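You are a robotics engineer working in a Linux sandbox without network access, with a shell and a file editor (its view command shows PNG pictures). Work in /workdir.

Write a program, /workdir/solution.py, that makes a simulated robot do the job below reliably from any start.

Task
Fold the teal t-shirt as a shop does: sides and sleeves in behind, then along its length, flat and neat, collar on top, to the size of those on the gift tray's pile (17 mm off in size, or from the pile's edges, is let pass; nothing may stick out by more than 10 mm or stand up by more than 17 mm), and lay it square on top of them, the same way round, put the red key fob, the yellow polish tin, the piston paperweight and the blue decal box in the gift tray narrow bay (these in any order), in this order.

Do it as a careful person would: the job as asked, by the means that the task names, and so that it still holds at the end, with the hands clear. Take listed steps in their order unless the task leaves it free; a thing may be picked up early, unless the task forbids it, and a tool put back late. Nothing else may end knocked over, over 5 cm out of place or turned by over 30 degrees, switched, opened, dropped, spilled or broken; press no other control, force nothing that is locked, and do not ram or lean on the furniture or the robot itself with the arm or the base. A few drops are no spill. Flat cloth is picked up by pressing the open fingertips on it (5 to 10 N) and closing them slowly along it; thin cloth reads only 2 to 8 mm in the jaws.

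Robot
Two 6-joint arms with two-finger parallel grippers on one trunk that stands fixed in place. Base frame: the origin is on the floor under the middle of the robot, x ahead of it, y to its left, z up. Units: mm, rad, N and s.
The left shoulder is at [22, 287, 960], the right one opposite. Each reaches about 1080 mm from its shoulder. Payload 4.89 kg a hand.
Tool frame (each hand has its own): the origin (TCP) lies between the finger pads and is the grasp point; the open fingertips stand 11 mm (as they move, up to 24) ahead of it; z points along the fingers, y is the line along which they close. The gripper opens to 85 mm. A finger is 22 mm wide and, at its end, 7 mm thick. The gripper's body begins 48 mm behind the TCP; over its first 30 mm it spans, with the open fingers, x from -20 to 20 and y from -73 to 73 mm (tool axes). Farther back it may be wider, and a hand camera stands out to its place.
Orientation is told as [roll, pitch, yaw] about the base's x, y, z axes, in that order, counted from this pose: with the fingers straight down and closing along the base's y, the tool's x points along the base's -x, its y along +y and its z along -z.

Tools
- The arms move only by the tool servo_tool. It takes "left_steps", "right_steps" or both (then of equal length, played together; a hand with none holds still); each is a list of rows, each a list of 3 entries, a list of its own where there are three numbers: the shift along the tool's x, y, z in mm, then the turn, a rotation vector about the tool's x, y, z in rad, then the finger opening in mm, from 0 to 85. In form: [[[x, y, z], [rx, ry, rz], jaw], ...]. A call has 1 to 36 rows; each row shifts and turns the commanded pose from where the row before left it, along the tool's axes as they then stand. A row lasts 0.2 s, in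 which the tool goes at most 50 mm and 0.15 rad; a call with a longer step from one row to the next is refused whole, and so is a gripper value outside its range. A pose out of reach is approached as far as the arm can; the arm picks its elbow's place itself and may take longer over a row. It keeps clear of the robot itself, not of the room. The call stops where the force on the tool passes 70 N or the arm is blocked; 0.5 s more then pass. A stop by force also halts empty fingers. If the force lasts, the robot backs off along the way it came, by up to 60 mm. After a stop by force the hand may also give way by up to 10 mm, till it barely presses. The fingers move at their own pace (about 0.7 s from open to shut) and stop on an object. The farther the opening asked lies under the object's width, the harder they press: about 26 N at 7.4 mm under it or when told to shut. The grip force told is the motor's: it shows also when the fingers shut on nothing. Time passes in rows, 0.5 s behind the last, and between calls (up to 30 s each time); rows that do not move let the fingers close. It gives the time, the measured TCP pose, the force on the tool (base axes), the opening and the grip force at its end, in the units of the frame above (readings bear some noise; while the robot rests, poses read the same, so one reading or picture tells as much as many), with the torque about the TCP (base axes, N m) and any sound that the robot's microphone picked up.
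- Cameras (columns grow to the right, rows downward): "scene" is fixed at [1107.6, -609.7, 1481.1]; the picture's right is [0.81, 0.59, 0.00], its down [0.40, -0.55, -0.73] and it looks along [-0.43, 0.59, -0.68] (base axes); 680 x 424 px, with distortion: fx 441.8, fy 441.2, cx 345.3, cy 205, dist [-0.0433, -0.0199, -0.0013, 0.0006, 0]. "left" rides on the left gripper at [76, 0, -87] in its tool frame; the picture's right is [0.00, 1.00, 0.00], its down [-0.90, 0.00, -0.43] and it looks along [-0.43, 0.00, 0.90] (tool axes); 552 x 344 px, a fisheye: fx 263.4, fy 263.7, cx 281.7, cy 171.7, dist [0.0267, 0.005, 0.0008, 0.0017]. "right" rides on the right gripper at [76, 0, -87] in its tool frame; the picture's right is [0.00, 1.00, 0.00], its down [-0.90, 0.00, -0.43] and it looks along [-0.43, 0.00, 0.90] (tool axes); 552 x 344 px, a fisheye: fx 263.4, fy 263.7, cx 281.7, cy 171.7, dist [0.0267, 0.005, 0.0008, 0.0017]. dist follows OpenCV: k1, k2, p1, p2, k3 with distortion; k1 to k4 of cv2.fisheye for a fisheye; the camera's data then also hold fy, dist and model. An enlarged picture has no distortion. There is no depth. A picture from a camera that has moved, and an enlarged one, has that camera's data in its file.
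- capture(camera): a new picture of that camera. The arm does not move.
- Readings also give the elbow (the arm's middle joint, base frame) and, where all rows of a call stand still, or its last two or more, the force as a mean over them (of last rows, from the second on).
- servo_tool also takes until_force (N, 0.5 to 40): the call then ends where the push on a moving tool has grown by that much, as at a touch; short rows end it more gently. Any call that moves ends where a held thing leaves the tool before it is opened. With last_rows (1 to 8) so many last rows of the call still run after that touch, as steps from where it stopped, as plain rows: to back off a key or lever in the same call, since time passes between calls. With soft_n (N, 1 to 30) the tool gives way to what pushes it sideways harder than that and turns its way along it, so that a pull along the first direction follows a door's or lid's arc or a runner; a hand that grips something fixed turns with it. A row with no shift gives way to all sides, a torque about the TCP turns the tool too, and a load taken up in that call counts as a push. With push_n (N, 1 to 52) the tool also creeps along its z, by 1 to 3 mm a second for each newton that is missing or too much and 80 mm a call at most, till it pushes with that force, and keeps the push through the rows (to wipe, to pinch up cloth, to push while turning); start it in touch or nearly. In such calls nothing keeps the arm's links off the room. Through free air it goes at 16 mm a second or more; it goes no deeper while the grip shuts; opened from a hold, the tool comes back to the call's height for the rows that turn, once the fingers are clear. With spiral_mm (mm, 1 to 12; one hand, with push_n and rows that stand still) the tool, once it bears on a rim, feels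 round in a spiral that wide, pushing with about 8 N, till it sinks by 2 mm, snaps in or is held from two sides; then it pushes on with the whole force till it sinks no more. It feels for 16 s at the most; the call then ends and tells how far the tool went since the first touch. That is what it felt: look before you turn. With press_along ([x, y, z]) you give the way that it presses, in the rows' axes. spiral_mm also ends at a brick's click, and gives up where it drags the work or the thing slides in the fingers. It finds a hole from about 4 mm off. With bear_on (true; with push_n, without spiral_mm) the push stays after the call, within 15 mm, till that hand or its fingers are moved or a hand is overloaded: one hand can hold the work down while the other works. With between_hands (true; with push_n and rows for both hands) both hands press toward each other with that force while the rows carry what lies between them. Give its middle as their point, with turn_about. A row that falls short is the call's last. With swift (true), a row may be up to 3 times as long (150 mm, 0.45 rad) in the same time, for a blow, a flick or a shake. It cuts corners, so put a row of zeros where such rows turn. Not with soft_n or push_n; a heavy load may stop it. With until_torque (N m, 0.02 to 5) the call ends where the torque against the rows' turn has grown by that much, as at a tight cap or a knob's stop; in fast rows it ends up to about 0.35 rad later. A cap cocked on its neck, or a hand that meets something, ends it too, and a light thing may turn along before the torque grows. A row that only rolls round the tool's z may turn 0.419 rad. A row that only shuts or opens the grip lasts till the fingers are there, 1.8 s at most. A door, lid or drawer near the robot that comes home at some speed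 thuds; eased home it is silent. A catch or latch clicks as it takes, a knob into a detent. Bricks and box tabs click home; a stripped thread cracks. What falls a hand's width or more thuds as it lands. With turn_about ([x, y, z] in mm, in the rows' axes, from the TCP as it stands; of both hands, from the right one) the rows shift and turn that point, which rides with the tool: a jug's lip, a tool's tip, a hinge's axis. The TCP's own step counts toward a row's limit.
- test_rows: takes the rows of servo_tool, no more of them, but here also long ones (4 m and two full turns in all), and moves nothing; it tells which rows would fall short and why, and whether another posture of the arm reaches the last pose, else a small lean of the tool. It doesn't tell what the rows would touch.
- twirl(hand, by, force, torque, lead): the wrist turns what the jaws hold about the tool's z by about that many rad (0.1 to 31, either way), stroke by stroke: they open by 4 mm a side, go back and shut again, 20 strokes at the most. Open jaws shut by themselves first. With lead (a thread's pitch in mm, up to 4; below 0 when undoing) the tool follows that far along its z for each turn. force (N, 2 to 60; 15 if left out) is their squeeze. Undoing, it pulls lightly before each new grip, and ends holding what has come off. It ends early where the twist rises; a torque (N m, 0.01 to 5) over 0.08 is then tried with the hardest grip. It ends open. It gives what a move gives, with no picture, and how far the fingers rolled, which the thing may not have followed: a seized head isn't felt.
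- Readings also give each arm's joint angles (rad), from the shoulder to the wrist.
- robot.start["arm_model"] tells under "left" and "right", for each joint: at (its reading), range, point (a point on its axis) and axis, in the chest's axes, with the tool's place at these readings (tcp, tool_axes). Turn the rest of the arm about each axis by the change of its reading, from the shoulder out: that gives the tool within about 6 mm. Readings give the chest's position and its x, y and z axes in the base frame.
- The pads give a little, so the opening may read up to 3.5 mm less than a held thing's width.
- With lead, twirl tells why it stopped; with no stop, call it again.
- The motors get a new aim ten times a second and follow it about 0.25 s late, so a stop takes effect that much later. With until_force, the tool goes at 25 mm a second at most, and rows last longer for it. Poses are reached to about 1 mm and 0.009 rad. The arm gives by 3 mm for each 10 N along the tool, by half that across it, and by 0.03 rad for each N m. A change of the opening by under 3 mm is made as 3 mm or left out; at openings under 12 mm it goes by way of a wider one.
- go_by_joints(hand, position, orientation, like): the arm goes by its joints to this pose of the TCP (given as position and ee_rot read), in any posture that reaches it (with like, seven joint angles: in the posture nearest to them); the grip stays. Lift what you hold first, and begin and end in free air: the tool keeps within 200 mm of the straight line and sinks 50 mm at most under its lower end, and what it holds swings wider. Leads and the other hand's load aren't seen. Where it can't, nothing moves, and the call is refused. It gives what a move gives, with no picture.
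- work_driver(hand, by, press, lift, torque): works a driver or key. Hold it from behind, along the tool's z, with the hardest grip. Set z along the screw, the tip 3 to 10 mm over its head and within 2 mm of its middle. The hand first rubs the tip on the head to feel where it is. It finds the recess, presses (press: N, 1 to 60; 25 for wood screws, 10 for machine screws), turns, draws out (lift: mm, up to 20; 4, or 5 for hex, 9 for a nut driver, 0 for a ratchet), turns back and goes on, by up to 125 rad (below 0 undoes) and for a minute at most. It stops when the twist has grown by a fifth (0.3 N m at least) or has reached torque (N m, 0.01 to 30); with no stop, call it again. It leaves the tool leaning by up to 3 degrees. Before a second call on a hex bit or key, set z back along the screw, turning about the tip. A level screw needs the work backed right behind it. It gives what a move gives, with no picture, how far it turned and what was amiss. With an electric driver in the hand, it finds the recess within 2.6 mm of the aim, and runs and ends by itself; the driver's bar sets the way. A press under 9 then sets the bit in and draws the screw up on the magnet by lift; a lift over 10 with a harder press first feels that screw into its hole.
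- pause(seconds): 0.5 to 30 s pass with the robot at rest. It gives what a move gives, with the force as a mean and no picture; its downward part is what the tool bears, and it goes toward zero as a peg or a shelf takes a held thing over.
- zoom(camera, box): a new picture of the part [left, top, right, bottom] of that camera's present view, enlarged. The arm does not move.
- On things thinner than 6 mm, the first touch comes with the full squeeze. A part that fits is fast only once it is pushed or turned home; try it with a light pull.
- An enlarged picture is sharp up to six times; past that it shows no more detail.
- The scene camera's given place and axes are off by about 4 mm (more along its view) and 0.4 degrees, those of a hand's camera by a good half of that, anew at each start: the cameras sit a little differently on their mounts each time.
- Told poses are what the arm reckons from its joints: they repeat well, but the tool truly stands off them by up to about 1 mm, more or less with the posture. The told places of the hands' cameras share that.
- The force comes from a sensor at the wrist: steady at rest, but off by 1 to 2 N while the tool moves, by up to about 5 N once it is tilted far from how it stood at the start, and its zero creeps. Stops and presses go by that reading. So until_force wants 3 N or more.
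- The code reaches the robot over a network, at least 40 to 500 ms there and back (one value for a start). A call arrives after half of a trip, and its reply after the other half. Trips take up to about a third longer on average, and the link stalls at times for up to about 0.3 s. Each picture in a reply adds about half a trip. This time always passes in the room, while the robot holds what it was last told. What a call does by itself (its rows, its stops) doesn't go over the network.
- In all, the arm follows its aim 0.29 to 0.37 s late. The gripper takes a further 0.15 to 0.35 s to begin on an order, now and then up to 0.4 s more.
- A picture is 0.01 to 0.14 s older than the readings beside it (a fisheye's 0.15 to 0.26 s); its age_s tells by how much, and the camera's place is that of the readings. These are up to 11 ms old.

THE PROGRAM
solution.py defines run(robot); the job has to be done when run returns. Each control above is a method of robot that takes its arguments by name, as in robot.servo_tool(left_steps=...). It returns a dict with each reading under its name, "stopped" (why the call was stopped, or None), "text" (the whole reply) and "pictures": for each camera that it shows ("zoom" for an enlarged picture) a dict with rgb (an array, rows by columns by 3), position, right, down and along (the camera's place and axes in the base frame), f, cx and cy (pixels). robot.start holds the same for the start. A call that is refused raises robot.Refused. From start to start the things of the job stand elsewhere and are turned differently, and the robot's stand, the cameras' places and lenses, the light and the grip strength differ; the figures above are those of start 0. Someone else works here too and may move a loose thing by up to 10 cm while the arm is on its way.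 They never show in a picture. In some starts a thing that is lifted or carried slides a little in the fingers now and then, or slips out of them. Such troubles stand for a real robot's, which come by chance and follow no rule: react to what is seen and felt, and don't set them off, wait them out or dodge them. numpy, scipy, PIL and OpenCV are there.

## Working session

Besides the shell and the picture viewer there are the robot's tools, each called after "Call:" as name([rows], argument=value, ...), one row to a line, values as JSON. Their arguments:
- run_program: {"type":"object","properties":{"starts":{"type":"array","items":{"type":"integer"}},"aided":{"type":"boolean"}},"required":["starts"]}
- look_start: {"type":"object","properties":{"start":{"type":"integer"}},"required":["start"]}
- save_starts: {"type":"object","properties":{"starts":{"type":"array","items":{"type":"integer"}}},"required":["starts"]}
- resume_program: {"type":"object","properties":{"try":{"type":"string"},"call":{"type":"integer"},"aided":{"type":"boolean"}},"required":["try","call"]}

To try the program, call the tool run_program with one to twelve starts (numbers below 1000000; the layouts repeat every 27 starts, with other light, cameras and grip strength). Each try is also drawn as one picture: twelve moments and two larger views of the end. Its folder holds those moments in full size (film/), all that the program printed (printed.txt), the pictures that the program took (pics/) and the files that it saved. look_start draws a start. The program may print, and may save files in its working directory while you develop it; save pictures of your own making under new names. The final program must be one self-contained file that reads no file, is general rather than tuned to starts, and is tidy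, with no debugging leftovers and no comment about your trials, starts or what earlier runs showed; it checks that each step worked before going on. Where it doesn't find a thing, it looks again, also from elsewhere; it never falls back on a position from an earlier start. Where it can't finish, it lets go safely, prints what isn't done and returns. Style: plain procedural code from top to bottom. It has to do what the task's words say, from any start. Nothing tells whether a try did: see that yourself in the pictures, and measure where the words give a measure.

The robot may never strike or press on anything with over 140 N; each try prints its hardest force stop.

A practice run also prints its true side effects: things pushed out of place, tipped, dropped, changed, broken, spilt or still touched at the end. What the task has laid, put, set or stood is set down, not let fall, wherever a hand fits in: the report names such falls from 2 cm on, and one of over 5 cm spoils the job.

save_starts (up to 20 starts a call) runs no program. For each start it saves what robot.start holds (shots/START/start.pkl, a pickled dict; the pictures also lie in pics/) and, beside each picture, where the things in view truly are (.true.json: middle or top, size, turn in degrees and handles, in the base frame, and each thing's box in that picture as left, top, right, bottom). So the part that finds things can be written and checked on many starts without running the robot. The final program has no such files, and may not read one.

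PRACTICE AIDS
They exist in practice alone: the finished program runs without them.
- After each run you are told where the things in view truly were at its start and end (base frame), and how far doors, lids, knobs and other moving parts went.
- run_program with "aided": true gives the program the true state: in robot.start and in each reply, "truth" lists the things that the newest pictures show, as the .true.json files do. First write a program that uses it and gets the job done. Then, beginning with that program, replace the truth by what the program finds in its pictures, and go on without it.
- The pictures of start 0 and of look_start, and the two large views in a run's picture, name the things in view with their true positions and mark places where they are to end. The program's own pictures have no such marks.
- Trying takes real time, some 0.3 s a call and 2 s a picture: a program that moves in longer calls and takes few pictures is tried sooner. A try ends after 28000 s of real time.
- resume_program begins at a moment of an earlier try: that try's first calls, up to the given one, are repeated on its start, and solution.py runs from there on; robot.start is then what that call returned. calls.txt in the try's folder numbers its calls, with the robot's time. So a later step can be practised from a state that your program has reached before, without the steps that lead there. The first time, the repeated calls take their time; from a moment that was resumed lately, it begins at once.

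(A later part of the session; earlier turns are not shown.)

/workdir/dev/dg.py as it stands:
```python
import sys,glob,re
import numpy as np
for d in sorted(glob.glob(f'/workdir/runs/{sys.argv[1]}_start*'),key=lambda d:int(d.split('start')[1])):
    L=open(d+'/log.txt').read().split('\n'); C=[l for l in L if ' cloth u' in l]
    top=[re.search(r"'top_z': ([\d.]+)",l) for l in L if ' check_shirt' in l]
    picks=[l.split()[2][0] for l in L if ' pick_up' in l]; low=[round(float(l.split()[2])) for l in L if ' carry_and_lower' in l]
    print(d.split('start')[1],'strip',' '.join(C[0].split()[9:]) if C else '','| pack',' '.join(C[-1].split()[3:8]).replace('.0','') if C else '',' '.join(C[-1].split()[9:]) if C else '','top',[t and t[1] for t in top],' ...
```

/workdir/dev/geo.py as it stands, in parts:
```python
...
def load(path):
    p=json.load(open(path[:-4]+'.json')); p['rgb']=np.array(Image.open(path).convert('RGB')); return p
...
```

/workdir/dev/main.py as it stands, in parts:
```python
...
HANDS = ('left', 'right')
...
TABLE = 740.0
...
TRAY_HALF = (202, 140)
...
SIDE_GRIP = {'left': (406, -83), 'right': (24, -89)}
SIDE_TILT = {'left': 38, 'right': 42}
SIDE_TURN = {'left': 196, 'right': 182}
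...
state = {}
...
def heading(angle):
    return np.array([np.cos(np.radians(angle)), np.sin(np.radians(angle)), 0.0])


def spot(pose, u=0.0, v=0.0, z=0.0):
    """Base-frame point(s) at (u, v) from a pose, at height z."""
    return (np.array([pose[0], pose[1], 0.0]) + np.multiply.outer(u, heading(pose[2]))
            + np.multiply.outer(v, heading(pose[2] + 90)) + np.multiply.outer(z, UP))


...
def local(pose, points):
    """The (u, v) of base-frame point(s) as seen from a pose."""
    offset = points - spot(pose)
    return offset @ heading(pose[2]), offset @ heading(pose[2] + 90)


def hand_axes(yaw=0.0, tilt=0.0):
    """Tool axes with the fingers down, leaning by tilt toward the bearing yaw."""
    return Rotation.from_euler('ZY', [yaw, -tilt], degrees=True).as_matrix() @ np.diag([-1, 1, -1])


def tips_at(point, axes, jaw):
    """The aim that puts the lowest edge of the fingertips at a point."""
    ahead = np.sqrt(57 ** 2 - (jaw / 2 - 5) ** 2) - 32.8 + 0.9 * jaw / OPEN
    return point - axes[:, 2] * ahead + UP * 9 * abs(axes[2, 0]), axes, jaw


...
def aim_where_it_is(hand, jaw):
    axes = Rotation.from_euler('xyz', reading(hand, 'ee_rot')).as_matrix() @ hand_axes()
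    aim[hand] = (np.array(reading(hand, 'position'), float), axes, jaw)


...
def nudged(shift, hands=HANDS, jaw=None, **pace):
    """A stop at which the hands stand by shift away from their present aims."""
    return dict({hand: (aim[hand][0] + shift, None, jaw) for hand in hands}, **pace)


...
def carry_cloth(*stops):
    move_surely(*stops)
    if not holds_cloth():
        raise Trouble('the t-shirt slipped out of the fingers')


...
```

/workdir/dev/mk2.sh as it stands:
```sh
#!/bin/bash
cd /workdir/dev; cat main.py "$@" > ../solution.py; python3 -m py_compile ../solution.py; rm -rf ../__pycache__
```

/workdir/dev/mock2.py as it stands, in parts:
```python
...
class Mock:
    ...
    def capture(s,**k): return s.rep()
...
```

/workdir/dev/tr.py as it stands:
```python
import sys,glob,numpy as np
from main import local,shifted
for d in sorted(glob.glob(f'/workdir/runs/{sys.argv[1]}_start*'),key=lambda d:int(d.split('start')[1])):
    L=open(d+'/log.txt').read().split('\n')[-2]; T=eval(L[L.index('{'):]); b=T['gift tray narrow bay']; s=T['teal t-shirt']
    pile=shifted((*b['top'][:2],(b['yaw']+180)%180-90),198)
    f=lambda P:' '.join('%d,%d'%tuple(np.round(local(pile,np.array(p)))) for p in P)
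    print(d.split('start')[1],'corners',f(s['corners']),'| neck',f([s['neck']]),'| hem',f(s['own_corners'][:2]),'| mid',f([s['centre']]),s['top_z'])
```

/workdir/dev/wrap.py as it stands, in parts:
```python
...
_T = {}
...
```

View /workdir/dev/o.png

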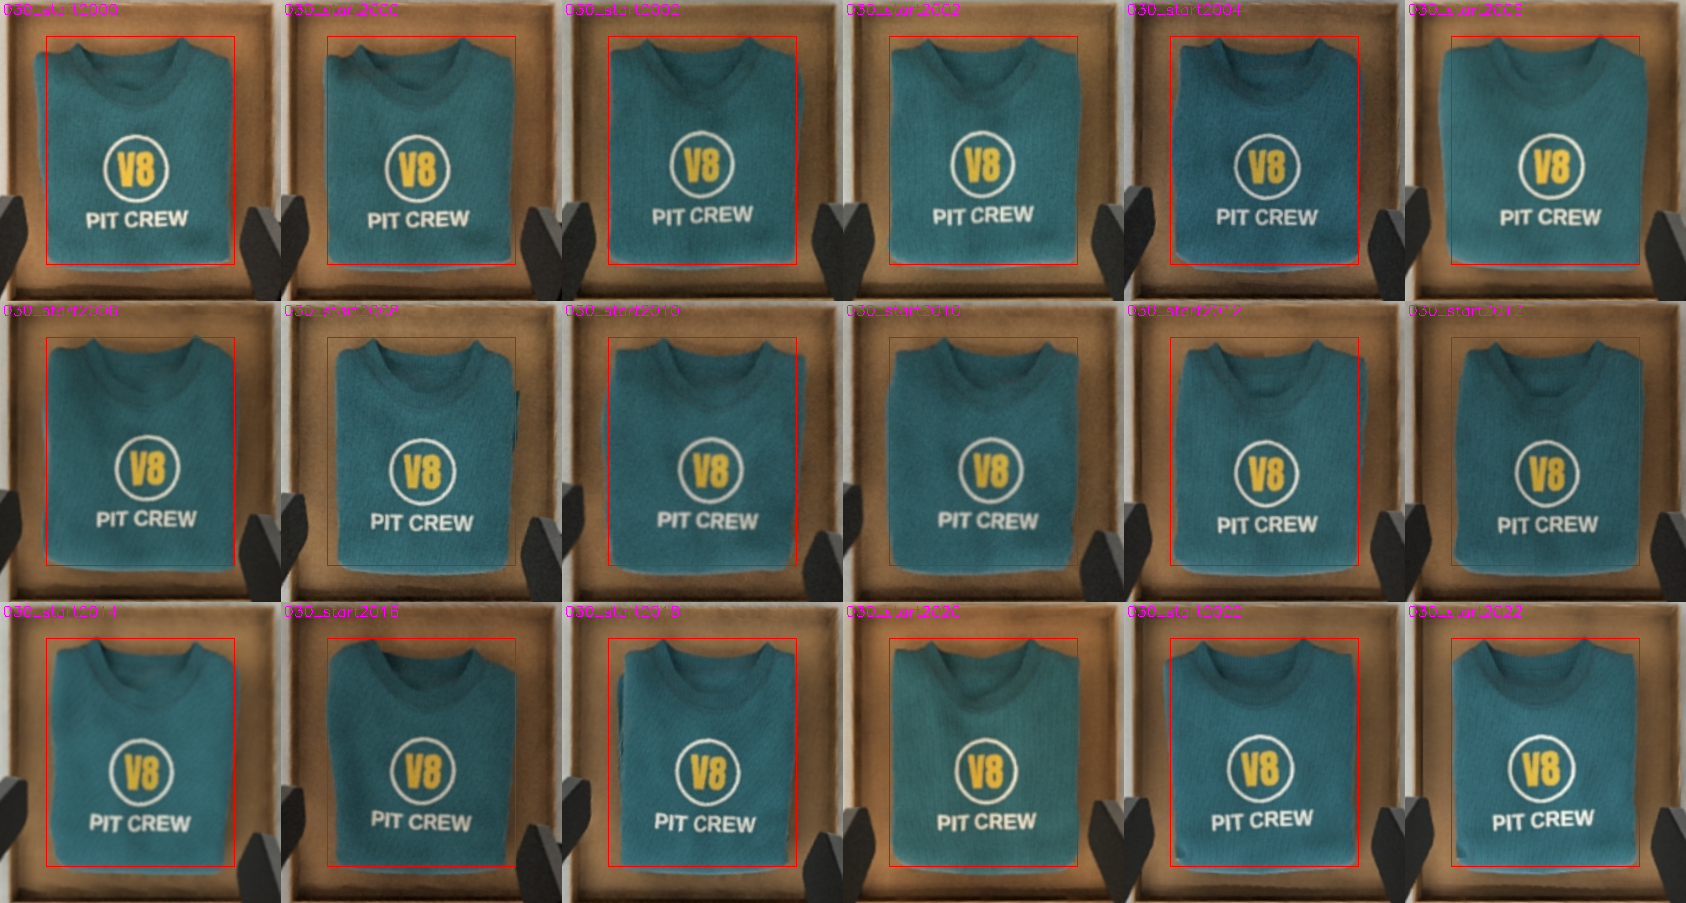

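```bash
cd /workdir/dev; for r in 019 026 029; do echo run $r; python3 dg.py $r | cut -c1-125; done; python3 tr.py 029
```

```text
run 019
29 strip 165 166 169 174 173 172 168 164 | pack -118 107 v -89 101 168 174 174 179 183 186 187 189 top ['793.0'] TTTT [-1, 2,
31 strip 174 174 175 175 173 172 172 167 | pack -118 112 v -87 99 163 172 173 176 180 185 185 183 top ['794.0'] TFTTT [-1, 0,
36 strip 169 168 169 171 170 169 164 159 | pack -117 104 v -92 90 157 167 167 171 175 179 181 180 top ['797.0'] TTTFT [0, 1, 
37 strip 169 170 173 175 173 171 170 164 | pack -118 106 v -89 103 164 172 173 180 183 187 189 181 top ['795.0'] TTTTT [31, 0
38 strip 165 167 171 174 174 172 169 163 | pack -119 106 v -90 103 162 174 176 178 187 191 193 192 top ['796.0'] TTTT [0, 1, 
39 strip 167 168 171 174 173 171 167 165 | pack -121 105 v -96 99 158 169 175 180 183 188 191 193 top ['793.0'] TTTTT [0, 1, 
41 strip 167 169 172 176 176 174 171 165 | pack -118 104 v -92 92 167 170 171 174 177 181 183 180 top ['794.0'] TTTT [-1, 1, 
42 strip 172 173 176 178 176 173 170 164 | pack -117 109 v -100 94 160 171 174 178 185 190 192 193 top ['796.0'] FTTTT [0, 0,
43 strip 171 175 178 179 176 174 171 167 | pack -120 101 v -90 97 169 176 176 180 183 187 187 185 top ['796.0'] TTTT [-1, 2, 
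45 strip 179 177 178 180 178 175 173 171 | pack -120 103 v -109 93 173 176 183 187 193 198 199 201 top ['795.0'] TFTTT [0, -1
47 strip 101 167 167 166 164 160 157 154 | pack -115 109 v -97 89 163 161 164 167 177 183 186 184 top ['795.0'] TTTT [-2, 1, 
74 strip 113 177 176 172 170 168 165 162 | pack -120 110 v -102 93 171 175 180 186 192 196 196 183 top ['791.0'] TTTT [-1, 1,
run 026
30 strip 64 179 179 181 179 178 178 177 | pack -119 111 v -93 98 172 179 177 175 184 185 191 186 top ['793.0', '794.0', '794.
33 strip 85 170 174 176 174 171 167 162 | pack -120 105 v -93 90 169 174 177 178 175 183 183 184 top ['797.0', '797.0'] FTTTT
35 strip 157 160 163 165 164 163 158 156 | pack -121 111 v -95 87 156 165 168 171 173 179 183 178 top ['795.0'] TTTT [-1, 0, 
40 strip 167 165 165 164 163 161 157 154 | pack -118 114 v -90 88 159 162 163 167 171 176 178 175 top ['797.0'] TTTT [0, 0, 6
46 strip 163 165 168 171 171 169 165 160 | pack -120 107 v -87 87 165 168 168 164 163 174 175 173 top ['794.0'] TFTTT [-1, 2,
49 strip 171 171 171 172 170 167 163 156 | pack -119 108 v -92 91 167 168 168 168 179 183 182 172 top ['796.0'] FTTTT [1, 0, 
51 strip 170 174 175 176 176 173 170 168 | pack -125 104 v -93 93 170 177 173 172 181 183 181 182 top ['794.0', '795.0', '796
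52 strip 161 161 162 162 162 161 157 155 | pack -124 104 v -93 81 163 161 162 165 168 170 174 171 top ['795.0'] TTTT [-1, 2, 
53 strip 169 169 169 169 168 167 161 152 | pack -119 113 v -94 93 167 171 172 170 184 188 186 182 top ['795.0'] TTTTTFFTTTT [

72 strip 175 174 174 175 173 169 166 161 | pack -120 107 v -95 84 166 173 175 172 167 177 177 176 top ['794.0', '795.0'] TTTT
101 strip 91 172 172 172 170 168 166 161 | pack -121 107 v -89 95 169 175 177 175 168 182 182 183 top ['795.0'] TTTT [0, 0, 1
324 strip 124 167 170 173 173 171 167 164 | pack -124 107 v -91 93 160 172 169 175 183 184 183 181 top ['796.0', '797.0'] TFT
run 029
1001 strip 180 181 183 185 183 180 178 171 | pack -118 115 v -94 93 177 181 181 185 186 188 186 184 top ['797.0', '797.0'] TF
1003 strip 181 184 186 189 186 181 178 171 | pack -120 106 v -95 93 180 183 182 179 178 175 169 167 top ['798.0', '799.0'] TT
1005 strip 68 187 187 187 183 180 177 173 | pack -120 114 v -97 93 179 180 182 185 187 187 187 180 top ['800.0', '800.0', '80
1007 strip 173 174 177 179 177 176 172 165 | pack -117 111 v -93 91 175 175 177 179 183 183 181 181 top ['796.0'] TTTT [-1, 1
1009 strip 172 172 174 174 172 167 163 156 | pack -118 114 v -90 96 161 170 173 177 182 186 185 181 top ['793.0'] TTTT [1, 0,
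1011 strip 189 192 193 193 189 185 179 175 | pack -120 108 v -97 96 172 179 186 188 190 191 190 182 top ['794.0', '797.0', '7
1013 strip 183 185 189 190 187 183 179 174 | pack -122 106 v -96 94 174 188 186 184 184 183 179 175 top ['796.0', '799.0'] TT
1015 strip 180 181 183 185 182 178 176 170 | pack -119 110 v -96 89 170 177 182 183 185 185 181 177 top ['794.0', '794.0'] TT
1017 strip 179 181 182 185 182 179 175 169 | pack -118 109 v -96 93 176 182 182 183 184 186 181 177 top ['796.0', '797.0', '7
1019 strip 124 179 176 175 172 169 168 164 | pack -121 109 v -97 91 157 172 179 181 184 189 188 183 top ['797.0', '797.0', '7
1021 strip 171 170 171 171 169 165 161 153 | pack -121 106 v -95 89 160 166 169 173 178 182 183 181 top ['795.0'] TFTTT [1, -
1025 strip 185 186 187 187 182 179 178 176 | pack -118 111 v -96 96 182 185 186 185 186 188 189 185 top ['794.0', '799.0'] TT
1001 corners 99,-98 101,92 -101,92 -106,-86 | neck 110,-2 | hem 66,19 62,-14 | mid -10,0 797.0
1003 corners 92,-86 101,68 -106,97 -108,-92 | neck 101,-11 | hem 63,21 73,-35 | mid -14,2 799.0
1005 corners -112,-85 97,-96 98,76 -109,91 | neck 103,-21 | hem 72,45 80,-41 | mid -11,1 800.0
1007 corners -106,-94 97,-90 95,93 -110,84 | neck 102,7 | hem 67,15 77,-23 | mid -12,0 796.0
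1009 corners 91,-95 104,87 -112,84 -114,-74 | neck 106,12 | hem 73,30 75,-12 | mid -9,6 793.0
1011 corners -104,-92 89,-97 100,76 -109,94 | neck 103,-6 | hem 69,39 79,-35 | mid -12,2 795.0
1013 corners 95,-89 97,84 -109,87 -115,-87 | neck 101,-12 | hem 72,21 81,-44 | mid -15,0 799.0
1015 corners -108,-93 93,-93 99,84 -112,90 | neck 104,-3 | hem 73,18 82,-24 | mid -12,-1 794.0
1017 corners -108,-93 91,-100 103,81 -107,86 | neck 105,-6 | hem 69,26 75,-19 | mid -11,0 797.0
1019 corners -106,-94 92,-97 95,85 -111,75 | neck 102,0 | hem 73,52 64,-27 | mid -13,-2 797.0
1021 corners 86,-99 100,79 -107,82 -111,-87 | neck 98,7 | hem 71,22 53,-25 | mid -15,0 795.0
1025 corners -109,-94 93,-99 97,89 -104,94 | neck 107,-6 | hem 76,38 65,-22 | mid -11,1 799.0
```

```bash
cd /workdir/runs; for d in 029_start* 030_start*; do echo $d $(grep -m1 table_edge $d/log.txt | cut -d' ' -f3) $(grep -m1 bring_in_reach $d/log.txt | cut -d' ' -f3-5) $(grep -m4 gaps $d/log.txt | cut -d' ' -f3-4 | tr '\n' ' ') $(grep -m1 ' cloth u' $d/log.txt | cut -d' ' -f10-); done; cat 030_start2018/log.txt | head -50 | cut -c1-220
```

```text
029_start1001 595.32 [583.7, 335.7, 9.4] [6.0, 3.9] [6.0, 3.6] [4.8, 3.6] [4.8, 3.6] 180 181 183 185 183 180 178 171
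029_start1003 596.8 [583.4, 333.6, 10.2] [4.4, 3.7] [4.4, 3.7] [4.4, 3.7] [4.4, 3.7] 181 184 186 189 186 181 178 171
029_start1005 596.48 [575.3, 403.5, 16.6] [3.2, 3.2] [3.2, 3.2] [3.2, 3.2] [2.8, 3.2] 68 187 187 187 183 180 177 173
029_start1007 595.63 [583.1, 346.6, 10.5] [3.6, 3.6] [3.2, 3.6] [3.6, 3.6] [3.6, 3.6] 173 174 177 179 177 176 172 165
029_start1009 597.94 [591.9, 250.1, 6.5] [4.0, 3.6] [4.0, 3.6] [4.0, 3.6] [4.0, 3.6] 172 172 174 174 172 167 163 156
029_start1011 596.59 [588.5, 301.5, 6.1] [3.2, 3.2] [3.2, 3.2] [3.2, 3.2] [3.2, 3.2] 189 192 193 193 189 185 179 175
029_start1013 596.12 [586.5, 323.4, 8.2] [3.4, 3.4] [3.4, 3.4] [3.4, 3.0] [3.4, 3.0] 183 185 189 190 187 183 179 174
029_start1015 596.42 [603.8, 352.0, 14.4] [5.2, 3.6] [4.8, 3.6] [4.8, 3.6] [4.8, 3.6] 180 181 183 185 182 178 176 170
029_start1017 595.77 [587.3, 311.8, 7.6] [4.0, 3.6] [3.6, 3.6] [3.6, 3.6] [3.6, 3.6] 179 181 182 185 182 179 175 169
029_start1019 695.37 [661.4, 242.6, 26.4] [3.9, 3.7] [3.7, 3.7] [3.7, 3.7] [3.7, 3.7] 124 179 176 175 172 169 168 164
029_start1021 597.28 [586.1, 335.4, 9.3] [3.6, 3.3] [3.6, 3.3] [3.6, 3.3] [3.6, 3.3] 171 170 171 171 169 165 161 153
029_start1025 595.74 [637.1, 310.5, 18.1] [6.0, 4.0] [4.8, 3.6] [4.8, 3.6] [4.8, 3.6] 185 186 187 187 182 179 178 176
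030_start2000 597.41 [585.3, 335.7, 9.6] [4.8, 3.6] [4.8, 3.2] [4.3, 3.2] [4.3, 3.2] 168 171 176 178 177 174 172 167
030_start2002 596.54 [583.9, 334.7, 9.2] [3.0, 3.7] [3.0, 3.7] [3.0, 3.7] [3.0, 3.7] 174 178 182 183 183 179 176 169
030_start2004 594.86 [573.3, 401.5, 16.5] [3.6, 3.6] [3.6, 3.6] [3.6, 3.6] [3.6, 3.6] 70 174 174 179 176 174 167 160
030_start2006 596.66 [583.2, 341.9, 10.2] [3.2, 2.8] [3.2, 2.8] [3.2, 2.8] [2.8, 2.8] 179 184 190 192 189 184 179 172
030_start2008 596.48 [589.5, 258.0, 5.5] [3.5, 3.5] [3.5, 3.5] [3.5, 3.5] [3.5, 3.5] 168 167 167 169 167 166 160 155
030_start2010 597.76 [589.6, 298.9, 6.7] [3.5, 3.5] [3.5, 3.2] [3.5, 3.2] [3.5, 3.2] 171 174 175 178 177 176 174 170
030_start2012 595.08 [585.2, 322.8, 8.1] [4.8, 3.6] [4.8, 3.6] [4.4, 3.6] [4.4, 3.6] 172 176 179 181 180 177 176 169
030_start2014 596.49 [603.6, 351.8, 14.4] [4.0, 3.6] [3.6, 3.6] [3.6, 3.6] [3.6, 3.6] 167 167 168 169 168 166 161 156
030_start2016 596.72 [588.2, 312.1, 7.1] [4.4, 3.6] [4.4, 3.6] [4.0, 3.6] [4.0, 3.6] 170 169 169 170 168 166 166 160
030_start2018 695.88 [661.5, 231.4, 27.5] [4.1, 4.1] [3.6, 4.1] [3.6, 4.1] [3.6, 4.1] 77 166 166 165 163 158 154 152
030_start2020 594.95 [583.9, 334.2, 9.4] [3.1, 3.9] [3.1, 3.9] [2.8, 3.6] [2.8, 3.6] 181 181 182 184 183 179 176 169
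030_start2022 597.35 [604.7, 352.3, 14.0] [5.3, 3.6] [5.3, 3.6] [4.3, 3.6] [4.3, 3.6] 172 174 176 179 177 173 170 166
3   pic right 1 call 3
3 find gift t [945.1, -49.7, 5.9] 0.99 err [-4.1, -1.9, -0.1]
5   pic right 2 call 5
5 find gift t [945.0, -49.7, 5.9] 0.99 err [-4.1, -1.9, -0.1]
9   pic right 3 call 7
9 find gift t [948.0, -54.0, 6.0] 1.0 err [-1.2, -6.2, -0.0]
14   pic right 4 call 9
14 find gift t [948.3, -44.6, 6.0] 1.0 err [-0.9, 3.2, -0.0]
14 calib right [1.0, 1.13, -0.93, -0.4, -0.1, 0.02]
16   pic left 1 call 11
16 find t-shir [726.2, 454.5, -2.9] 0.97 err [-5.3, 0.5, 0.1]
18   pic left 2 call 13
18 find t-shir [726.2, 454.5, -2.9] 0.97 err [-5.3, 0.5, 0.1]
21   pic left 3 call 15
21 find t-shir [727.1, 449.2, -2.7] 0.98 err [-4.4, -4.8, 0.2]
26   pic left 4 call 17
26 find t-shir [730.2, 458.8, -2.8] 0.99 err [-1.3, 4.8, 0.2]
26 calib left [0.9, 1.88, -0.7, -0.27, -0.22, 0.2]
30   pic left 5 call 19
30 find t-shir [732.9, 455.3, -3.2] 1.0 err [1.4, 1.3, -0.2]
30 table_edge 695.88 call 19 gap 85.2
35 feel left True [782.3, 433.3, 753.7] [0.2, -0.3, 2.2]
43   pic left 6 call 25
43 find t-shir [661.5, 231.4, 27.5] 0.8 err [-47.0, 2.4, -4.7]
43 bring_in_reach [661.5, 231.4, 27.5] call 25 gap 85.2
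51 feel left True [1047.3, 339.2, 767.0] [0.3, 0.6, 2.0]
53 feel right True [711.2, 156.5, 766.2] [-1.1, 0.1, 2.9]
59 gaps [4.1, 4.1] call 30
66 gaps [3.6, 4.1] call 31
76 gaps [3.6, 4.1] call 33
78 gaps [3.6, 4.1] call 34
82 fold_sides [765.8, 266.9, 6.9] call 35 gap 85.2
83   pic right 5 call 37
83 find gift t [950.7, -48.2, 6.0] 1.0 err [1.6, -0.4, 0.0]
83 find pile [994.5, -42.0, 6.1] 1.0 err [2.6, 1.3, 0.1]
83 see_tray [[950.7, -48.2, 6.0], [994.5, -42.0, 6.0]] call 37 gap 85.2
90 feel right False [752.1, -69.7, 774.1] [0.4, -0.7, 0.7]
95 slide_tray [906.3, -41.2, 6.0] call 41 gap 26.0
98   pic right 6 call 43
98 find gift t [907.1, -41.8, 6.0] 1.0 err [1.0, -1.0, 0.0]
98 find pile [952.3, -36.0, 5.9] 1.0 err [3.3, 0.3, -0.1]
98 see_tray [[907.1, -41.8, 6.0], [952.3, -36.0, 6.0]] call 43 gap 85.2
100   pic left 7 call 45
100 cloth u -96 225 v -93 74 widths 77 166 166 165 163 158 154 152
100 see_strip [760.9, 257.1, 7.7] call 45 {'corners': [[659.0, 150.0, 630.0], [987.0, 213.0, 756.0], [973.0, 359.0, 750.0], [676.0, 318.0, 682.0]], 'top_z': 765.0, 'own_corners': [[698.0, 247.0, 605.0], [695.0, 196.0, 61
108 feel left True [753.3, 314.0, 762.2] [0.5, -0.9, 2.1]
110 feel right True [768.6, 200.4, 761.5] [0.7, 0.6, 2.4]
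114 gaps [7.7, 9.2] call 50
119 gaps [7.1, 8.8] call 51
124 gaps [6.8, 8.3] call 52
```

```bash
cd /workdir/dev; cat mkres.py res.py ed.py; grep -E "gaps|fold_sides|see_strip|table_edge" ../runs/030_start2006/log.txt | cut -c1-120; head -40 ../runs/030_start2006/calls.txt | cut -c1-150; ls ../runs/030_start2006 ../runs/030_start2006/pics | head -50
```

```text
import sys,glob,numpy as np
run,body=sys.argv[1],sys.argv[2]; D={}
for d in glob.glob(f'../runs/{run}_start*'):
    k=int(d.split('start')[1]); e={'mount':{},'call':{}}
    for l in open(d+'/log.txt'):
        w=l.split()
        if len(w)>3 and w[1]=='calib': e['mount'][w[2]]=eval(l[l.index('['):])
        if len(w)>3 and w[1]=='see_tray': e['tray'],e['pile']=eval(l[l.index('['):l.index(']]')+2])
        if len(w)>3 and w[1]=='see_strip': e['crease']=eval(l[l.index('['):l.index(']')+1])
        if len(w)>3 and w[1] in('see_strip','fold_onto_pile','pat_flat','check_shirt'): e['call'][w[1]]=int(w[w.index('call')+1])
    D[k]=e
print({k:D[k]['call'] for k in map(int,sys.argv[3:])})
open('res.py','w').write(f'\n_D = {D!r}\n'+'''
_k = int(os.getcwd().split('start')[-1].split('_')[0]); _E = _D[_k]
def _run(robot):
    state.update({'robot': robot, 'reply': robot.start, 'to do': []})
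    for hand in HANDS:
        aim_where_it_is(hand, OPEN); mount_error[hand] = np.array(_E['mount'][hand]); log('calib', hand, _E['mount'][hand])
    log('see_tray', [_E['tray'], _E['pile']], 'call', 0)
    body(np.array(_E['tray']), np.array(_E['pile']), np.array(_E['crease']))
'''+open(body).read())

_D = {52: {'mount': {'right': [3.66, 0.6, -0.66, -0.4, -0.29, 0.02], 'left': [-0.89, 0.97, 3.82, 0.19, -0.06, 0.1]}, 'call': {'see_strip': 45, 'fold_onto_pile': 54, 'pat_flat': 57, 'check_shirt': 59}, 'tray': [894.8, -35.0, -2.5], 'pile': [939.0, -35.1, -2.5], 'crease': [761.0, 263.6, 7.6]}, 46: {'mount': {'right': [3.16, -0.65, -0.9, -0.15, 0.2, -0.13], 'left': [1.66, -0.36, -0.69, -0.12, 0.0, -0.05]}, 'call': {'see_strip': 39, 'fold_onto_pile': 48, 'pat_flat': 51, 'check_shirt': 53}, 'tray': [825.9, -81.3, -0.4], 'pile': [870.3, -79.8, -0.4], 'crease': [761.9, 263.3, 7.7]}, 324: {'mount': {'right': [3.37, 1.26, -7.35, -0.16, -0.09, 0.32], 'left': [1.83, 2.45, 1.18, -0.17, 0.12, -0.07]}, 'call': {'see_strip': 45, 'fold_onto_pile': 54, 'pat_flat': 57, 'check_shirt': 63}, 'tray': [881.0, -46.8, -6.1], 'pile': [925.1, -49.8, -6.1], 'crease': [762.6, 260.9, 7.3]}, 40: {'mount': {'right': [-0.32, 2.81, -1.43, 0.0, -0.18, -0.05], 'left': [-0.49, 0.27, -0.55, 0.18, 0.03, -0.06]}, 'call': {'see_strip': 45, 'fold_onto_pile': 54, 'pat_flat': 57, 'check_shirt': 59}, 'tray': [846.8, -127.7, -7.0], 'pile': [890.7, -131.5, -7.0], 'crease': [762.7, 260.8, 7.0]}, 35: {'mount': {'right': [-0.34, 0.07, 2.54, -0.05, -0.07, 0.2], 'left': [1.16, 3.77, 0.66, -0.23, 0.05, 0.25]}, 'call': {'see_strip': 39, 'fold_onto_pile': 48, 'pat_flat': 51, 'check_shirt': 53}, 'tray': [845.8, 0.8, -0.3], 'pile': [890.0, 2.1, -0.3], 'crease': [764.8, 264.4, 7.1]}, 30: {'mount': {'right': [1.31, 2.51, -0.14, -0.07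, 0.22, 0.2], 'left': [1.74, 0.31, -0.12, 0.09, 0.08, 0.13]}, 'call': {'see_strip': 45, 'fold_onto_pile': 54, 'pat_flat': 57, 'check_shirt': 73}, 'tray': [878.1, -76.2, -3.0], 'pile': [922.6, -76.9, -3.0], 'crease': [760.0, 265.9, 7.4]}, 51: {'mount': {'right': [2.0, 0.91, -0.15, -0.22, -0.16, 0.13], 'left': [0.91, 1.66, -2.68, 0.0, 0.04, 0.02]}, 'call': {'see_strip': 39, 'fold_onto_pile': 48, 'pat_flat': 51, 'check_shirt': 62}, 'tray': [829.3, -47.4, -3.7], 'pile': [873.4, -48.6, -3.7], 'crease': [760.5, 272.3, 7.6]}, 49: {'mount': {'right': [1.74, -1.84, 0.62, -0.22, -0.01, -0.05], 'left': [0.74, 1.02, 3.92, 0.05, 0.06, 0.01]}, 'call': {'see_strip': 45, 'fold_onto_pile': 54, 'pat_flat': 57, 'check_shirt': 59}, 'tray': [872.7, -58.7, -7.7], 'pile': [916.6, -63.1, -7.7], 'crease': [755.8, 258.8, 8.3]}, 72: {'mount': {'right': [0.78, 3.79, -1.13, -0.08, 0.49, 0.04], 'left': [1.93, 0.37, 1.08, 0.08, 0.0, -0.07]}, 'call': {'see_strip': 39, 'fold_onto_pile': 48, 'pat_flat': 51, 'check_shirt': 57}, 'tray': [866.8, -97.4, 3.0], 'pile': [911.1, -93.4, 3.0], 'crease': [755.2, 264.5, 7.2]}, 101: {'mount': {'right': [-1.51, 3.93, -6.55, -0.02, 0.11, 0.01], 'left': [-1.51, -0.1, 1.65, -0.06, -0.2, 0.32]}, 'call': {'see_strip': 45, 'fold_onto_pile': 54, 'pat_flat': 57, 'check_shirt': 59}, 'tray': [905.4, -40.3, 6.3], 'pile': [949.8, -33.9, 6.3], 'crease': [751.9, 262.0, 7.2]}, 33: {'mount': {'right': [1.52, -1.29, -2.63, -0.15, -0.31, 0.27], 'left': [1.38, -0.87, 0.7, -0.18, -0.19, 0.05]}, 'call': {'see_strip': 45, 'fold_onto_pile': 54, 'pat_flat': 56, 'check_shirt': 62}, 'tray': [891.3, 66.7, -0.5], 'pile': [934.9, 67.7, -0.5], 'crease': [720.5, 312.8, 6.4]}, 53: {'mount': {'right': [2.3, 1.56, -3.12, -0.38, -0.18, 0.08], 'left': [0.13, -0.13, -1.25, -0.05, 0.17, 0.3]}, 'call': {'see_strip':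 39, 'fold_onto_pile': 48, 'pat_flat': 51, 'check_shirt': 53}, 'tray': [831.0, -49.7, -0.6], 'pile': [875.2, -48.4, -0.6], 'crease': [763.7, 265.9, 6.6]}}

_k = int(os.getcwd().split('start')[-1].split('_')[0]); _E = _D[_k]
def _run(robot):
    state.update({'robot': robot, 'reply': robot.start, 'to do': []})
    for hand in HANDS:
        aim_where_it_is(hand, OPEN); mount_error[hand] = np.array(_E['mount'][hand]); log('calib', hand, _E['mount'][hand])
    log('see_tray', [_E['tray'], _E['pile']], 'call', 0)
    body(np.array(_E['tray']), np.array(_E['pile']), np.array(_E['crease']))
def body(tray, pile, crease):
    import pickle
    out = []
    axes = hand_axes(pile[2] + 90, 84)
    move_surely({'right': (spot(pile, -100, -150, TABLE + 260), hand_axes(100, 0), OPEN)})
    move_surely({'right': (spot(pile, -100, -150, TABLE + 260), hand_axes(0, 0), OPEN)})
    for u in (0,):
        axes = hand_axes(pile[2] + 90, 50)
        move_surely({'right': (spot(pile, u, -200, TABLE + 160), axes, OPEN)})
        p = look('right', spot(pile, u, -175, TABLE + 62), axes)
        out.append({k: v for k, v in p.items() if k not in ('colour', 'clear')})
    move_surely(nudged(UP * 100, ['right']))
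    pickle.dump((out, pile), open('side.pkl', 'wb'))
class Ed:
    def __init__(s,p='/workdir/dev/main.py'): s.p=p; s.s=open(p).read()
    def sub(s,a,b):
        assert s.s.count(a)==1,(s.s.count(a),a); s.s=s.s.replace(a,b)
    def between(s,a,b,new):
        assert s.s.count(a)==1,(s.s.count(a),a)
        i=s.s.index(a); j=s.s.index(b,i+1); s.s=s.s[:i]+new+s.s[j:]
    def save(s): compile(s.s,'m','exec'); open(s.p,'w').write(s.s)
36 table_edge 596.66 call 19 gap 85.2
61 gaps [3.2, 2.8] call 30
68 gaps [3.2, 2.8] call 31
78 gaps [3.2, 2.8] call 33
80 gaps [2.8, 2.8] call 34
83 fold_sides [767.3, 269.3, 6.9] call 35 gap 85.2
87 see_strip [764.5, 267.7, 5.9] call 39 {'corners': [[575.0, 148.0, 746.0], [988.0, 204.0, 747.0], [972.0, 377.0, 752.0
103 gaps [6.8, 7.2] call 44
108 gaps [6.8, 6.8] call 45
112 gaps [6.4, 6.8] call 46
118 gaps [6.4, 6.8] call 47
1 3.0 s servo_tool
2 5.5 s servo_tool
3 5.8 s capture
4 7.8 s servo_tool
5 8.1 s capture
6 11.7 s servo_tool
7 12.0 s capture
8 17.4 s servo_tool
9 17.7 s capture
10 19.7 s servo_tool
11 20.0 s capture
12 22.1 s servo_tool
13 22.4 s capture
14 26.0 s servo_tool
15 26.3 s capture
16 31.7 s servo_tool
17 32.0 s capture
18 35.5 s servo_tool
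19 35.9 s capture
20 39.3 s servo_tool
21 41.0 s servo_tool
22 43.8 s servo_tool
23 45.2 s servo_tool
24 47.8 s servo_tool
25 48.1 s capture
26 51.9 s servo_tool
27 54.9 s servo_tool
28 56.7 s servo_tool
29 58.4 s servo_tool
30 60.6 s servo_tool
31 67.6 s servo_tool
32 75.8 s servo_tool
33 77.6 s servo_tool
34 79.5 s servo_tool
35 83.2 s servo_tool
36 84.8 s servo_tool
37 85.2 s capture
38 87.2 s servo_tool
39 87.6 s capture
40 91.4 s servo_tool
../runs/030_start2006:
calls.txt
film
film.png
log.txt
pics
printed.txt
solution.py

../runs/030_start2006/pics:
000_left.json
000_left.png
000_right.json
000_right.png
000_scene.json
000_scene.png
004_right.json
004_right.png
006_right.json
006_right.png
009_right.json
009_right.png
012_right.json
012_right.png
014_left.json
014_left.png
016_left.json
016_left.png
019_left.json
019_left.png
022_left.json
022_left.png
024_left.json
024_left.png
032_left.json
032_left.png
049_right.json
049_right.png
051_left.json
051_left.png
071_right.json
071_right.png
078_right.json
078_right.png
081_right.json
081_right.png
083_right.json
083_right.png
094_right.json
094_right.png
```

```bash
cd /workdir/dev; cat > body_relay.py <<'EOF'
def body(tray, pile, crease):
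    import pickle
    for hand in HANDS: aim_where_it_is(hand, 0)
    edge = _E['edge']; tray = np.array(_E['tray0'])
    tray_corner = spot(tray, -TRAY_HALF[0], TRAY_HALF[1])
    turning = (min(edge + 15, 630), max(375, tray_corner[1] + 230), 10)
    apart = np.linalg.norm(np.subtract(SIDE_GRIP['left'], SIDE_GRIP['right'])) + 1

    def held(u, left, right, rolls, **pace):
        hem = spot(turning, u, right[0], TABLE + right[1])
        line = spot(turning, u, left[0], TABLE + left[1]) - hem
        line = (line + heading(turning[2]) * np.sqrt(apart ** 2 - line @ line)) / apart
        yaw, rise = np.degrees([np.arctan2(line[1], line[0]), np.arcsin(line[2])])
        for hand, point, roll in zip(HANDS, (hem + line * apart, hem), rolls):
            rolled = Rotation.from_rotvec(line * np.radians(roll)).as_matrix()
            pace[hand] = tips_at(point, rolled @ hand_axes(yaw, SIDE_TILT[hand] + rise), 0)
        return pace
    out = []
    for off in (0, 0, 0, 8, -8):
        left, right = SIDE_TURN['left'] + off, SIDE_TURN['right'] + off
        carry_cloth(nudged(np.array([-5, 10, 50]), step=17),
                    held(-60, (-140, 220), (-140, 220), (-5, 22), step=30),
                    held(-70, (-180, 365), (-180, 365), (-5, 22), step=30), {'rows': 14})
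        carry_cloth(held(-50, (-175, 345), (-175, 345), (-5, 24), rows=2),
                    held(-15, (-130, left + 70), (-130, right + 82), (-10, 30), step=18),
                    held(0, (-50, left), (-50, right), (-10, 33), step=18),
                    held(0, (0, left), (0, right), (-10, 33), step=18),
                    held(0, (-20, left - 18), (-20, right - 18), (-8, 33), rows=2),
                    held(0, (54 - left, 54), (54 - right, 54), (8, 22), step=15),
                    held(0, (15 - left, 15), (15 - right, 15), (14, 18), step=15),
                    held(0, (-15 - left, 10), (-15 - right, 10), (14, 18), step=10), {'rows': 2})
        pics = {c: state['robot'].capture(camera=c)['pictures'][c] for c in ('left', 'right', 'scene')}
        out.append((off, pics, dict(aim), turning, dict(_T.get('teal t-shirt', {})), dict(mount_error)))
    pickle.dump(out, open('relay.pkl', 'wb'))
EOF
python3 - <<'EOF'
s=open('mkres.py').read()
if 'edge' not in s:
    s=s.replace("        if len(w)>3 and w[1]=='see_strip'","        if len(w)>3 and w[1]=='table_edge': e['edge']=float(w[2])\n        if len(w)>3 and w[1:3]==['find','gift'] and 'tray0' not in e: e['tray0']=eval(l[l.index('['):l.index(']')+1])\n        if len(w)>3 and w[1]=='gaps' and 'pinch' not in e['call']: e['call']['pinch']=int(w[-1])\n        if len(w)>3 and w[1]=='see_strip'")
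    open('mkres.py','w').write(s)
EOF
python3 mkres.py 030 body_relay.py 2006 2008 2018 2014; ./mk2.sh wrap.py res.py
```

```text
{2006: {'pinch': 30, 'see_strip': 39, 'fold_onto_pile': 48, 'pat_flat': 51, 'check_shirt': 58}, 2008: {'pinch': 30, 'see_strip': 45, 'fold_onto_pile': 54, 'pat_flat': 57, 'check_shirt': 59}, 2018: {'pinch': 30, 'see_strip': 45, 'fold_onto_pile': 54, 'pat_flat': 57, 'check_shirt': 59}, 2014: {'pinch': 30, 'see_strip': 39, 'fold_onto_pile': 48, 'pat_flat': 51, 'check_shirt': 53}}
```

Call:
resume_program(try="030_start2006", call=30, aided=true)

```text
start 2006: the program ran to its end; ended at 157 s after 31 calls; force stops 0; side effects: gt tee is still touched; picture: runs/031_start2006/film.png
truly, at the start (base frame, mm): teal t-shirt middle [889.0, 436.0, 742.0], its own corners (two of the hem, then the upper outer ends) [[675.0, 626.0, 742.0], [641.0, 295.0, 742.0], [976.0, 173.0, 743.0], [1029.0, 675.0, 743.0]], the middle of its top edge [1090.0, 415.0, 742.0], 100% lying open; red key fob middle [817.0, -199.0, 748.0], turned 2.0 degrees; gift tray narrow bay top [691.0, -1.0, 744.0], turned -90.0 degrees; yellow polish tin middle [691.0, -217.0, 751.0], turned -83.0 degrees; piston paperweight middle [715.0, -303.0, 759.0], turned -123.0 degrees; blue decal box middle [852.0, -286.0, 750.0], turned -167.0 degrees
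truly, at the end (base frame, mm): teal t-shirt middle [840.0, 286.0, 748.0], its own corners (two of the hem, then the upper outer ends) [[626.0, 247.0, 742.0], [615.0, 234.0, 743.0], [945.0, 366.0, 748.0], [919.0, 234.0, 741.0]], the middle of its top edge [1039.0, 318.0, 742.0], 48% lying open; red key fob middle [817.0, -199.0, 748.0], turned 2.0 degrees; gift tray narrow bay top [691.0, -1.0, 744.0], turned -90.0 degrees; yellow polish tin middle [691.0, -217.0, 751.0], turned -83.0 degrees; piston paperweight middle [715.0, -303.0, 759.0], turned -123.0 degrees; blue decal box middle [852.0, -286.0, 750.0], turned -167.0 degrees; folded teal t-shirt middle [889.0, 0.0, 754.0], turned -91.0 degrees; gift tray middle [846.0, -1.0, 751.0], turned -90.0 degrees
```

Call:
resume_program(try="030_start2008", call=30, aided=true)

```text
start 2008: the program ran to its end; ended at 159 s after 31 calls; force stops 0; side effects: gt tee is still touched; picture: runs/032_start2008/film.png
truly, at the start (base frame, mm): teal t-shirt middle [902.0, 322.0, 742.0], its own corners (two of the hem, then the upper outer ends) [[699.0, 522.0, 742.0], [648.0, 193.0, 742.0], [976.0, 55.0, 743.0], [1054.0, 553.0, 743.0]], the middle of its top edge [1103.0, 291.0, 742.0], 100% lying open; red key fob middle [759.0, -353.0, 748.0], turned -93.0 degrees; gift tray narrow bay top [723.0, -161.0, 744.0], turned -90.0 degrees; yellow polish tin middle [670.0, -371.0, 751.0], turned 95.0 degrees; piston paperweight middle [673.0, -484.0, 759.0], turned -177.0 degrees; blue decal box middle [841.0, -399.0, 750.0], turned 69.0 degrees
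truly, at the end (base frame, mm): teal t-shirt middle [839.0, 288.0, 748.0], its own corners (two of the hem, then the upper outer ends) [[617.0, 263.0, 742.0], [615.0, 223.0, 742.0], [934.0, 365.0, 747.0], [920.0, 241.0, 741.0]], the middle of its top edge [1040.0, 317.0, 742.0], 49% lying open; red key fob middle [759.0, -353.0, 748.0], turned -93.0 degrees; gift tray narrow bay top [723.0, -161.0, 744.0], turned -90.0 degrees; yellow polish tin middle [670.0, -371.0, 751.0], turned 95.0 degrees; piston paperweight middle [673.0, -484.0, 759.0], turned -177.0 degrees; blue decal box middle [841.0, -399.0, 750.0], turned 69.0 degrees; tape measure middle [1215.0, 589.0, 773.0], turned -70.0 degrees; folded teal t-shirt middle [921.0, -160.0, 754.0], turned -91.0 degrees; gift tray middle [878.0, -161.0, 751.0], turned -90.0 degrees
```

Call:
resume_program(try="030_start2018", call=30, aided=true)

```text
start 2018: the program ran to its end; ended at 149 s after 31 calls; force stops 0; side effects: gt tee is still touched; picture: runs/033_start2018/film.png
truly, at the start (base frame, mm): teal t-shirt middle [963.0, 442.0, 742.0], its own corners (two of the hem, then the upper outer ends) [[740.0, 620.0, 742.0], [723.0, 288.0, 742.0], [1064.0, 184.0, 743.0], [1090.0, 688.0, 743.0]], the middle of its top edge [1165.0, 432.0, 742.0], 100% lying open; red key fob middle [949.0, -274.0, 748.0], turned -138.0 degrees; gift tray narrow bay top [795.0, -64.0, 744.0], turned -84.0 degrees; yellow polish tin middle [837.0, -273.0, 751.0], turned -144.0 degrees; piston paperweight middle [747.0, -363.0, 759.0], turned 17.0 degrees; blue decal box middle [889.0, -363.0, 750.0], turned -3.0 degrees; gift tray middle [950.0, -48.0, 751.0], turned -84.0 degrees
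truly, at the end (base frame, mm): teal t-shirt middle [857.0, 289.0, 746.0], its own corners (two of the hem, then the upper outer ends) [[683.0, 276.0, 679.0], [643.0, 226.0, 707.0], [954.0, 367.0, 748.0], [937.0, 238.0, 741.0]], the middle of its top edge [1057.0, 318.0, 742.0], 47% lying open; red key fob middle [949.0, -274.0, 748.0], turned -138.0 degrees; gift tray narrow bay top [795.0, -64.0, 744.0], turned -84.0 degrees; yellow polish tin middle [837.0, -273.0, 751.0], turned -144.0 degrees; piston paperweight middle [747.0, -363.0, 759.0], turned 17.0 degrees; blue decal box middle [889.0, -363.0, 750.0], turned -3.0 degrees; folded teal t-shirt middle [992.0, -42.0, 754.0], turned -84.0 degrees; gift tray middle [950.0, -48.0, 751.0], turned -84.0 degrees
```

```bash
cd /workdir/dev; cat > rl.py <<'EOF'
import pickle,glob,sys
from main import *
from geo import project
rows=[]
for d in sys.argv[1:]:
    out=pickle.load(open(glob.glob(f'../runs/{d}_start*')[0]+'/relay.pkl','rb'))
    ims=[]
    for off,pics,aims,turning,T,mount in out:
        print(d,off,[np.round(local(turning,np.array(c))).tolist() for c in T.get('corners',[])],[np.round(local(turning,aims[h][0])).tolist() for h in HANDS])
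    off,pics,aims,turning,T,mount=out[0]
    rows.append(np.hstack([cv2.resize(pics[c]['rgb'],(552,344)) for c in ('left','right','scene')]))
cv2.imwrite('o.png',np.vstack(rows)[...,::-1])
EOF
python3 rl.py 031 032 033
```

```text
031 0 [[-23.0, -198.0], [425.0, -195.0], [412.0, -59.0], [-17.0, -42.0]] [[368.0, -215.0], [-16.0, -202.0]]
031 0 [[-24.0, -197.0], [425.0, -195.0], [412.0, -59.0], [-17.0, -42.0]] [[368.0, -215.0], [-16.0, -202.0]]
031 0 [[-24.0, -196.0], [425.0, -194.0], [411.0, -61.0], [-18.0, -47.0]] [[368.0, -215.0], [-16.0, -202.0]]
031 8 [[-19.0, -210.0], [426.0, -201.0], [412.0, -67.0], [-17.0, -46.0]] [[368.0, -223.0], [-16.0, -210.0]]
031 -8 [[-19.0, -195.0], [426.0, -184.0], [415.0, -63.0], [-17.0, -46.0]] [[368.0, -207.0], [-16.0, -194.0]]
032 0 [[-24.0, -198.0], [424.0, -196.0], [413.0, -61.0], [-16.0, -41.0]] [[368.0, -215.0], [-16.0, -202.0]]
032 0 [[-24.0, -198.0], [423.0, -195.0], [412.0, -60.0], [-16.0, -40.0]] [[368.0, -215.0], [-16.0, -202.0]]
032 0 [[-24.0, -198.0], [424.0, -195.0], [413.0, -59.0], [-16.0, -41.0]] [[368.0, -215.0], [-16.0, -202.0]]
032 8 [[-25.0, -206.0], [425.0, -202.0], [407.0, -60.0], [-16.0, -42.0]] [[368.0, -223.0], [-16.0, -210.0]]
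032 -8 [[-25.0, -190.0], [425.0, -184.0], [416.0, -60.0], [-17.0, -35.0]] [[368.0, -207.0], [-16.0, -194.0]]
033 0 [[-25.0, -199.0], [421.0, -190.0], [407.0, -59.0], [17.0, -59.0]] [[368.0, -215.0], [-16.0, -202.0]]
033 0 [[-25.0, -199.0], [403.0, -205.0], [407.0, -60.0], [14.0, -57.0]] [[368.0, -215.0], [-16.0, -202.0]]
033 0 [[-25.0, -199.0], [403.0, -205.0], [408.0, -59.0], [16.0, -60.0]] [[368.0, -215.0], [-16.0, -202.0]]
033 8 [[-26.0, -207.0], [404.0, -213.0], [409.0, -66.0], [20.0, -56.0]] [[368.0, -223.0], [-16.0, -210.0]]
033 -8 [[-25.0, -190.0], [422.0, -181.0], [413.0, -60.0], [17.0, -52.0]] [[368.0, -207.0], [-16.0, -194.0]]
```

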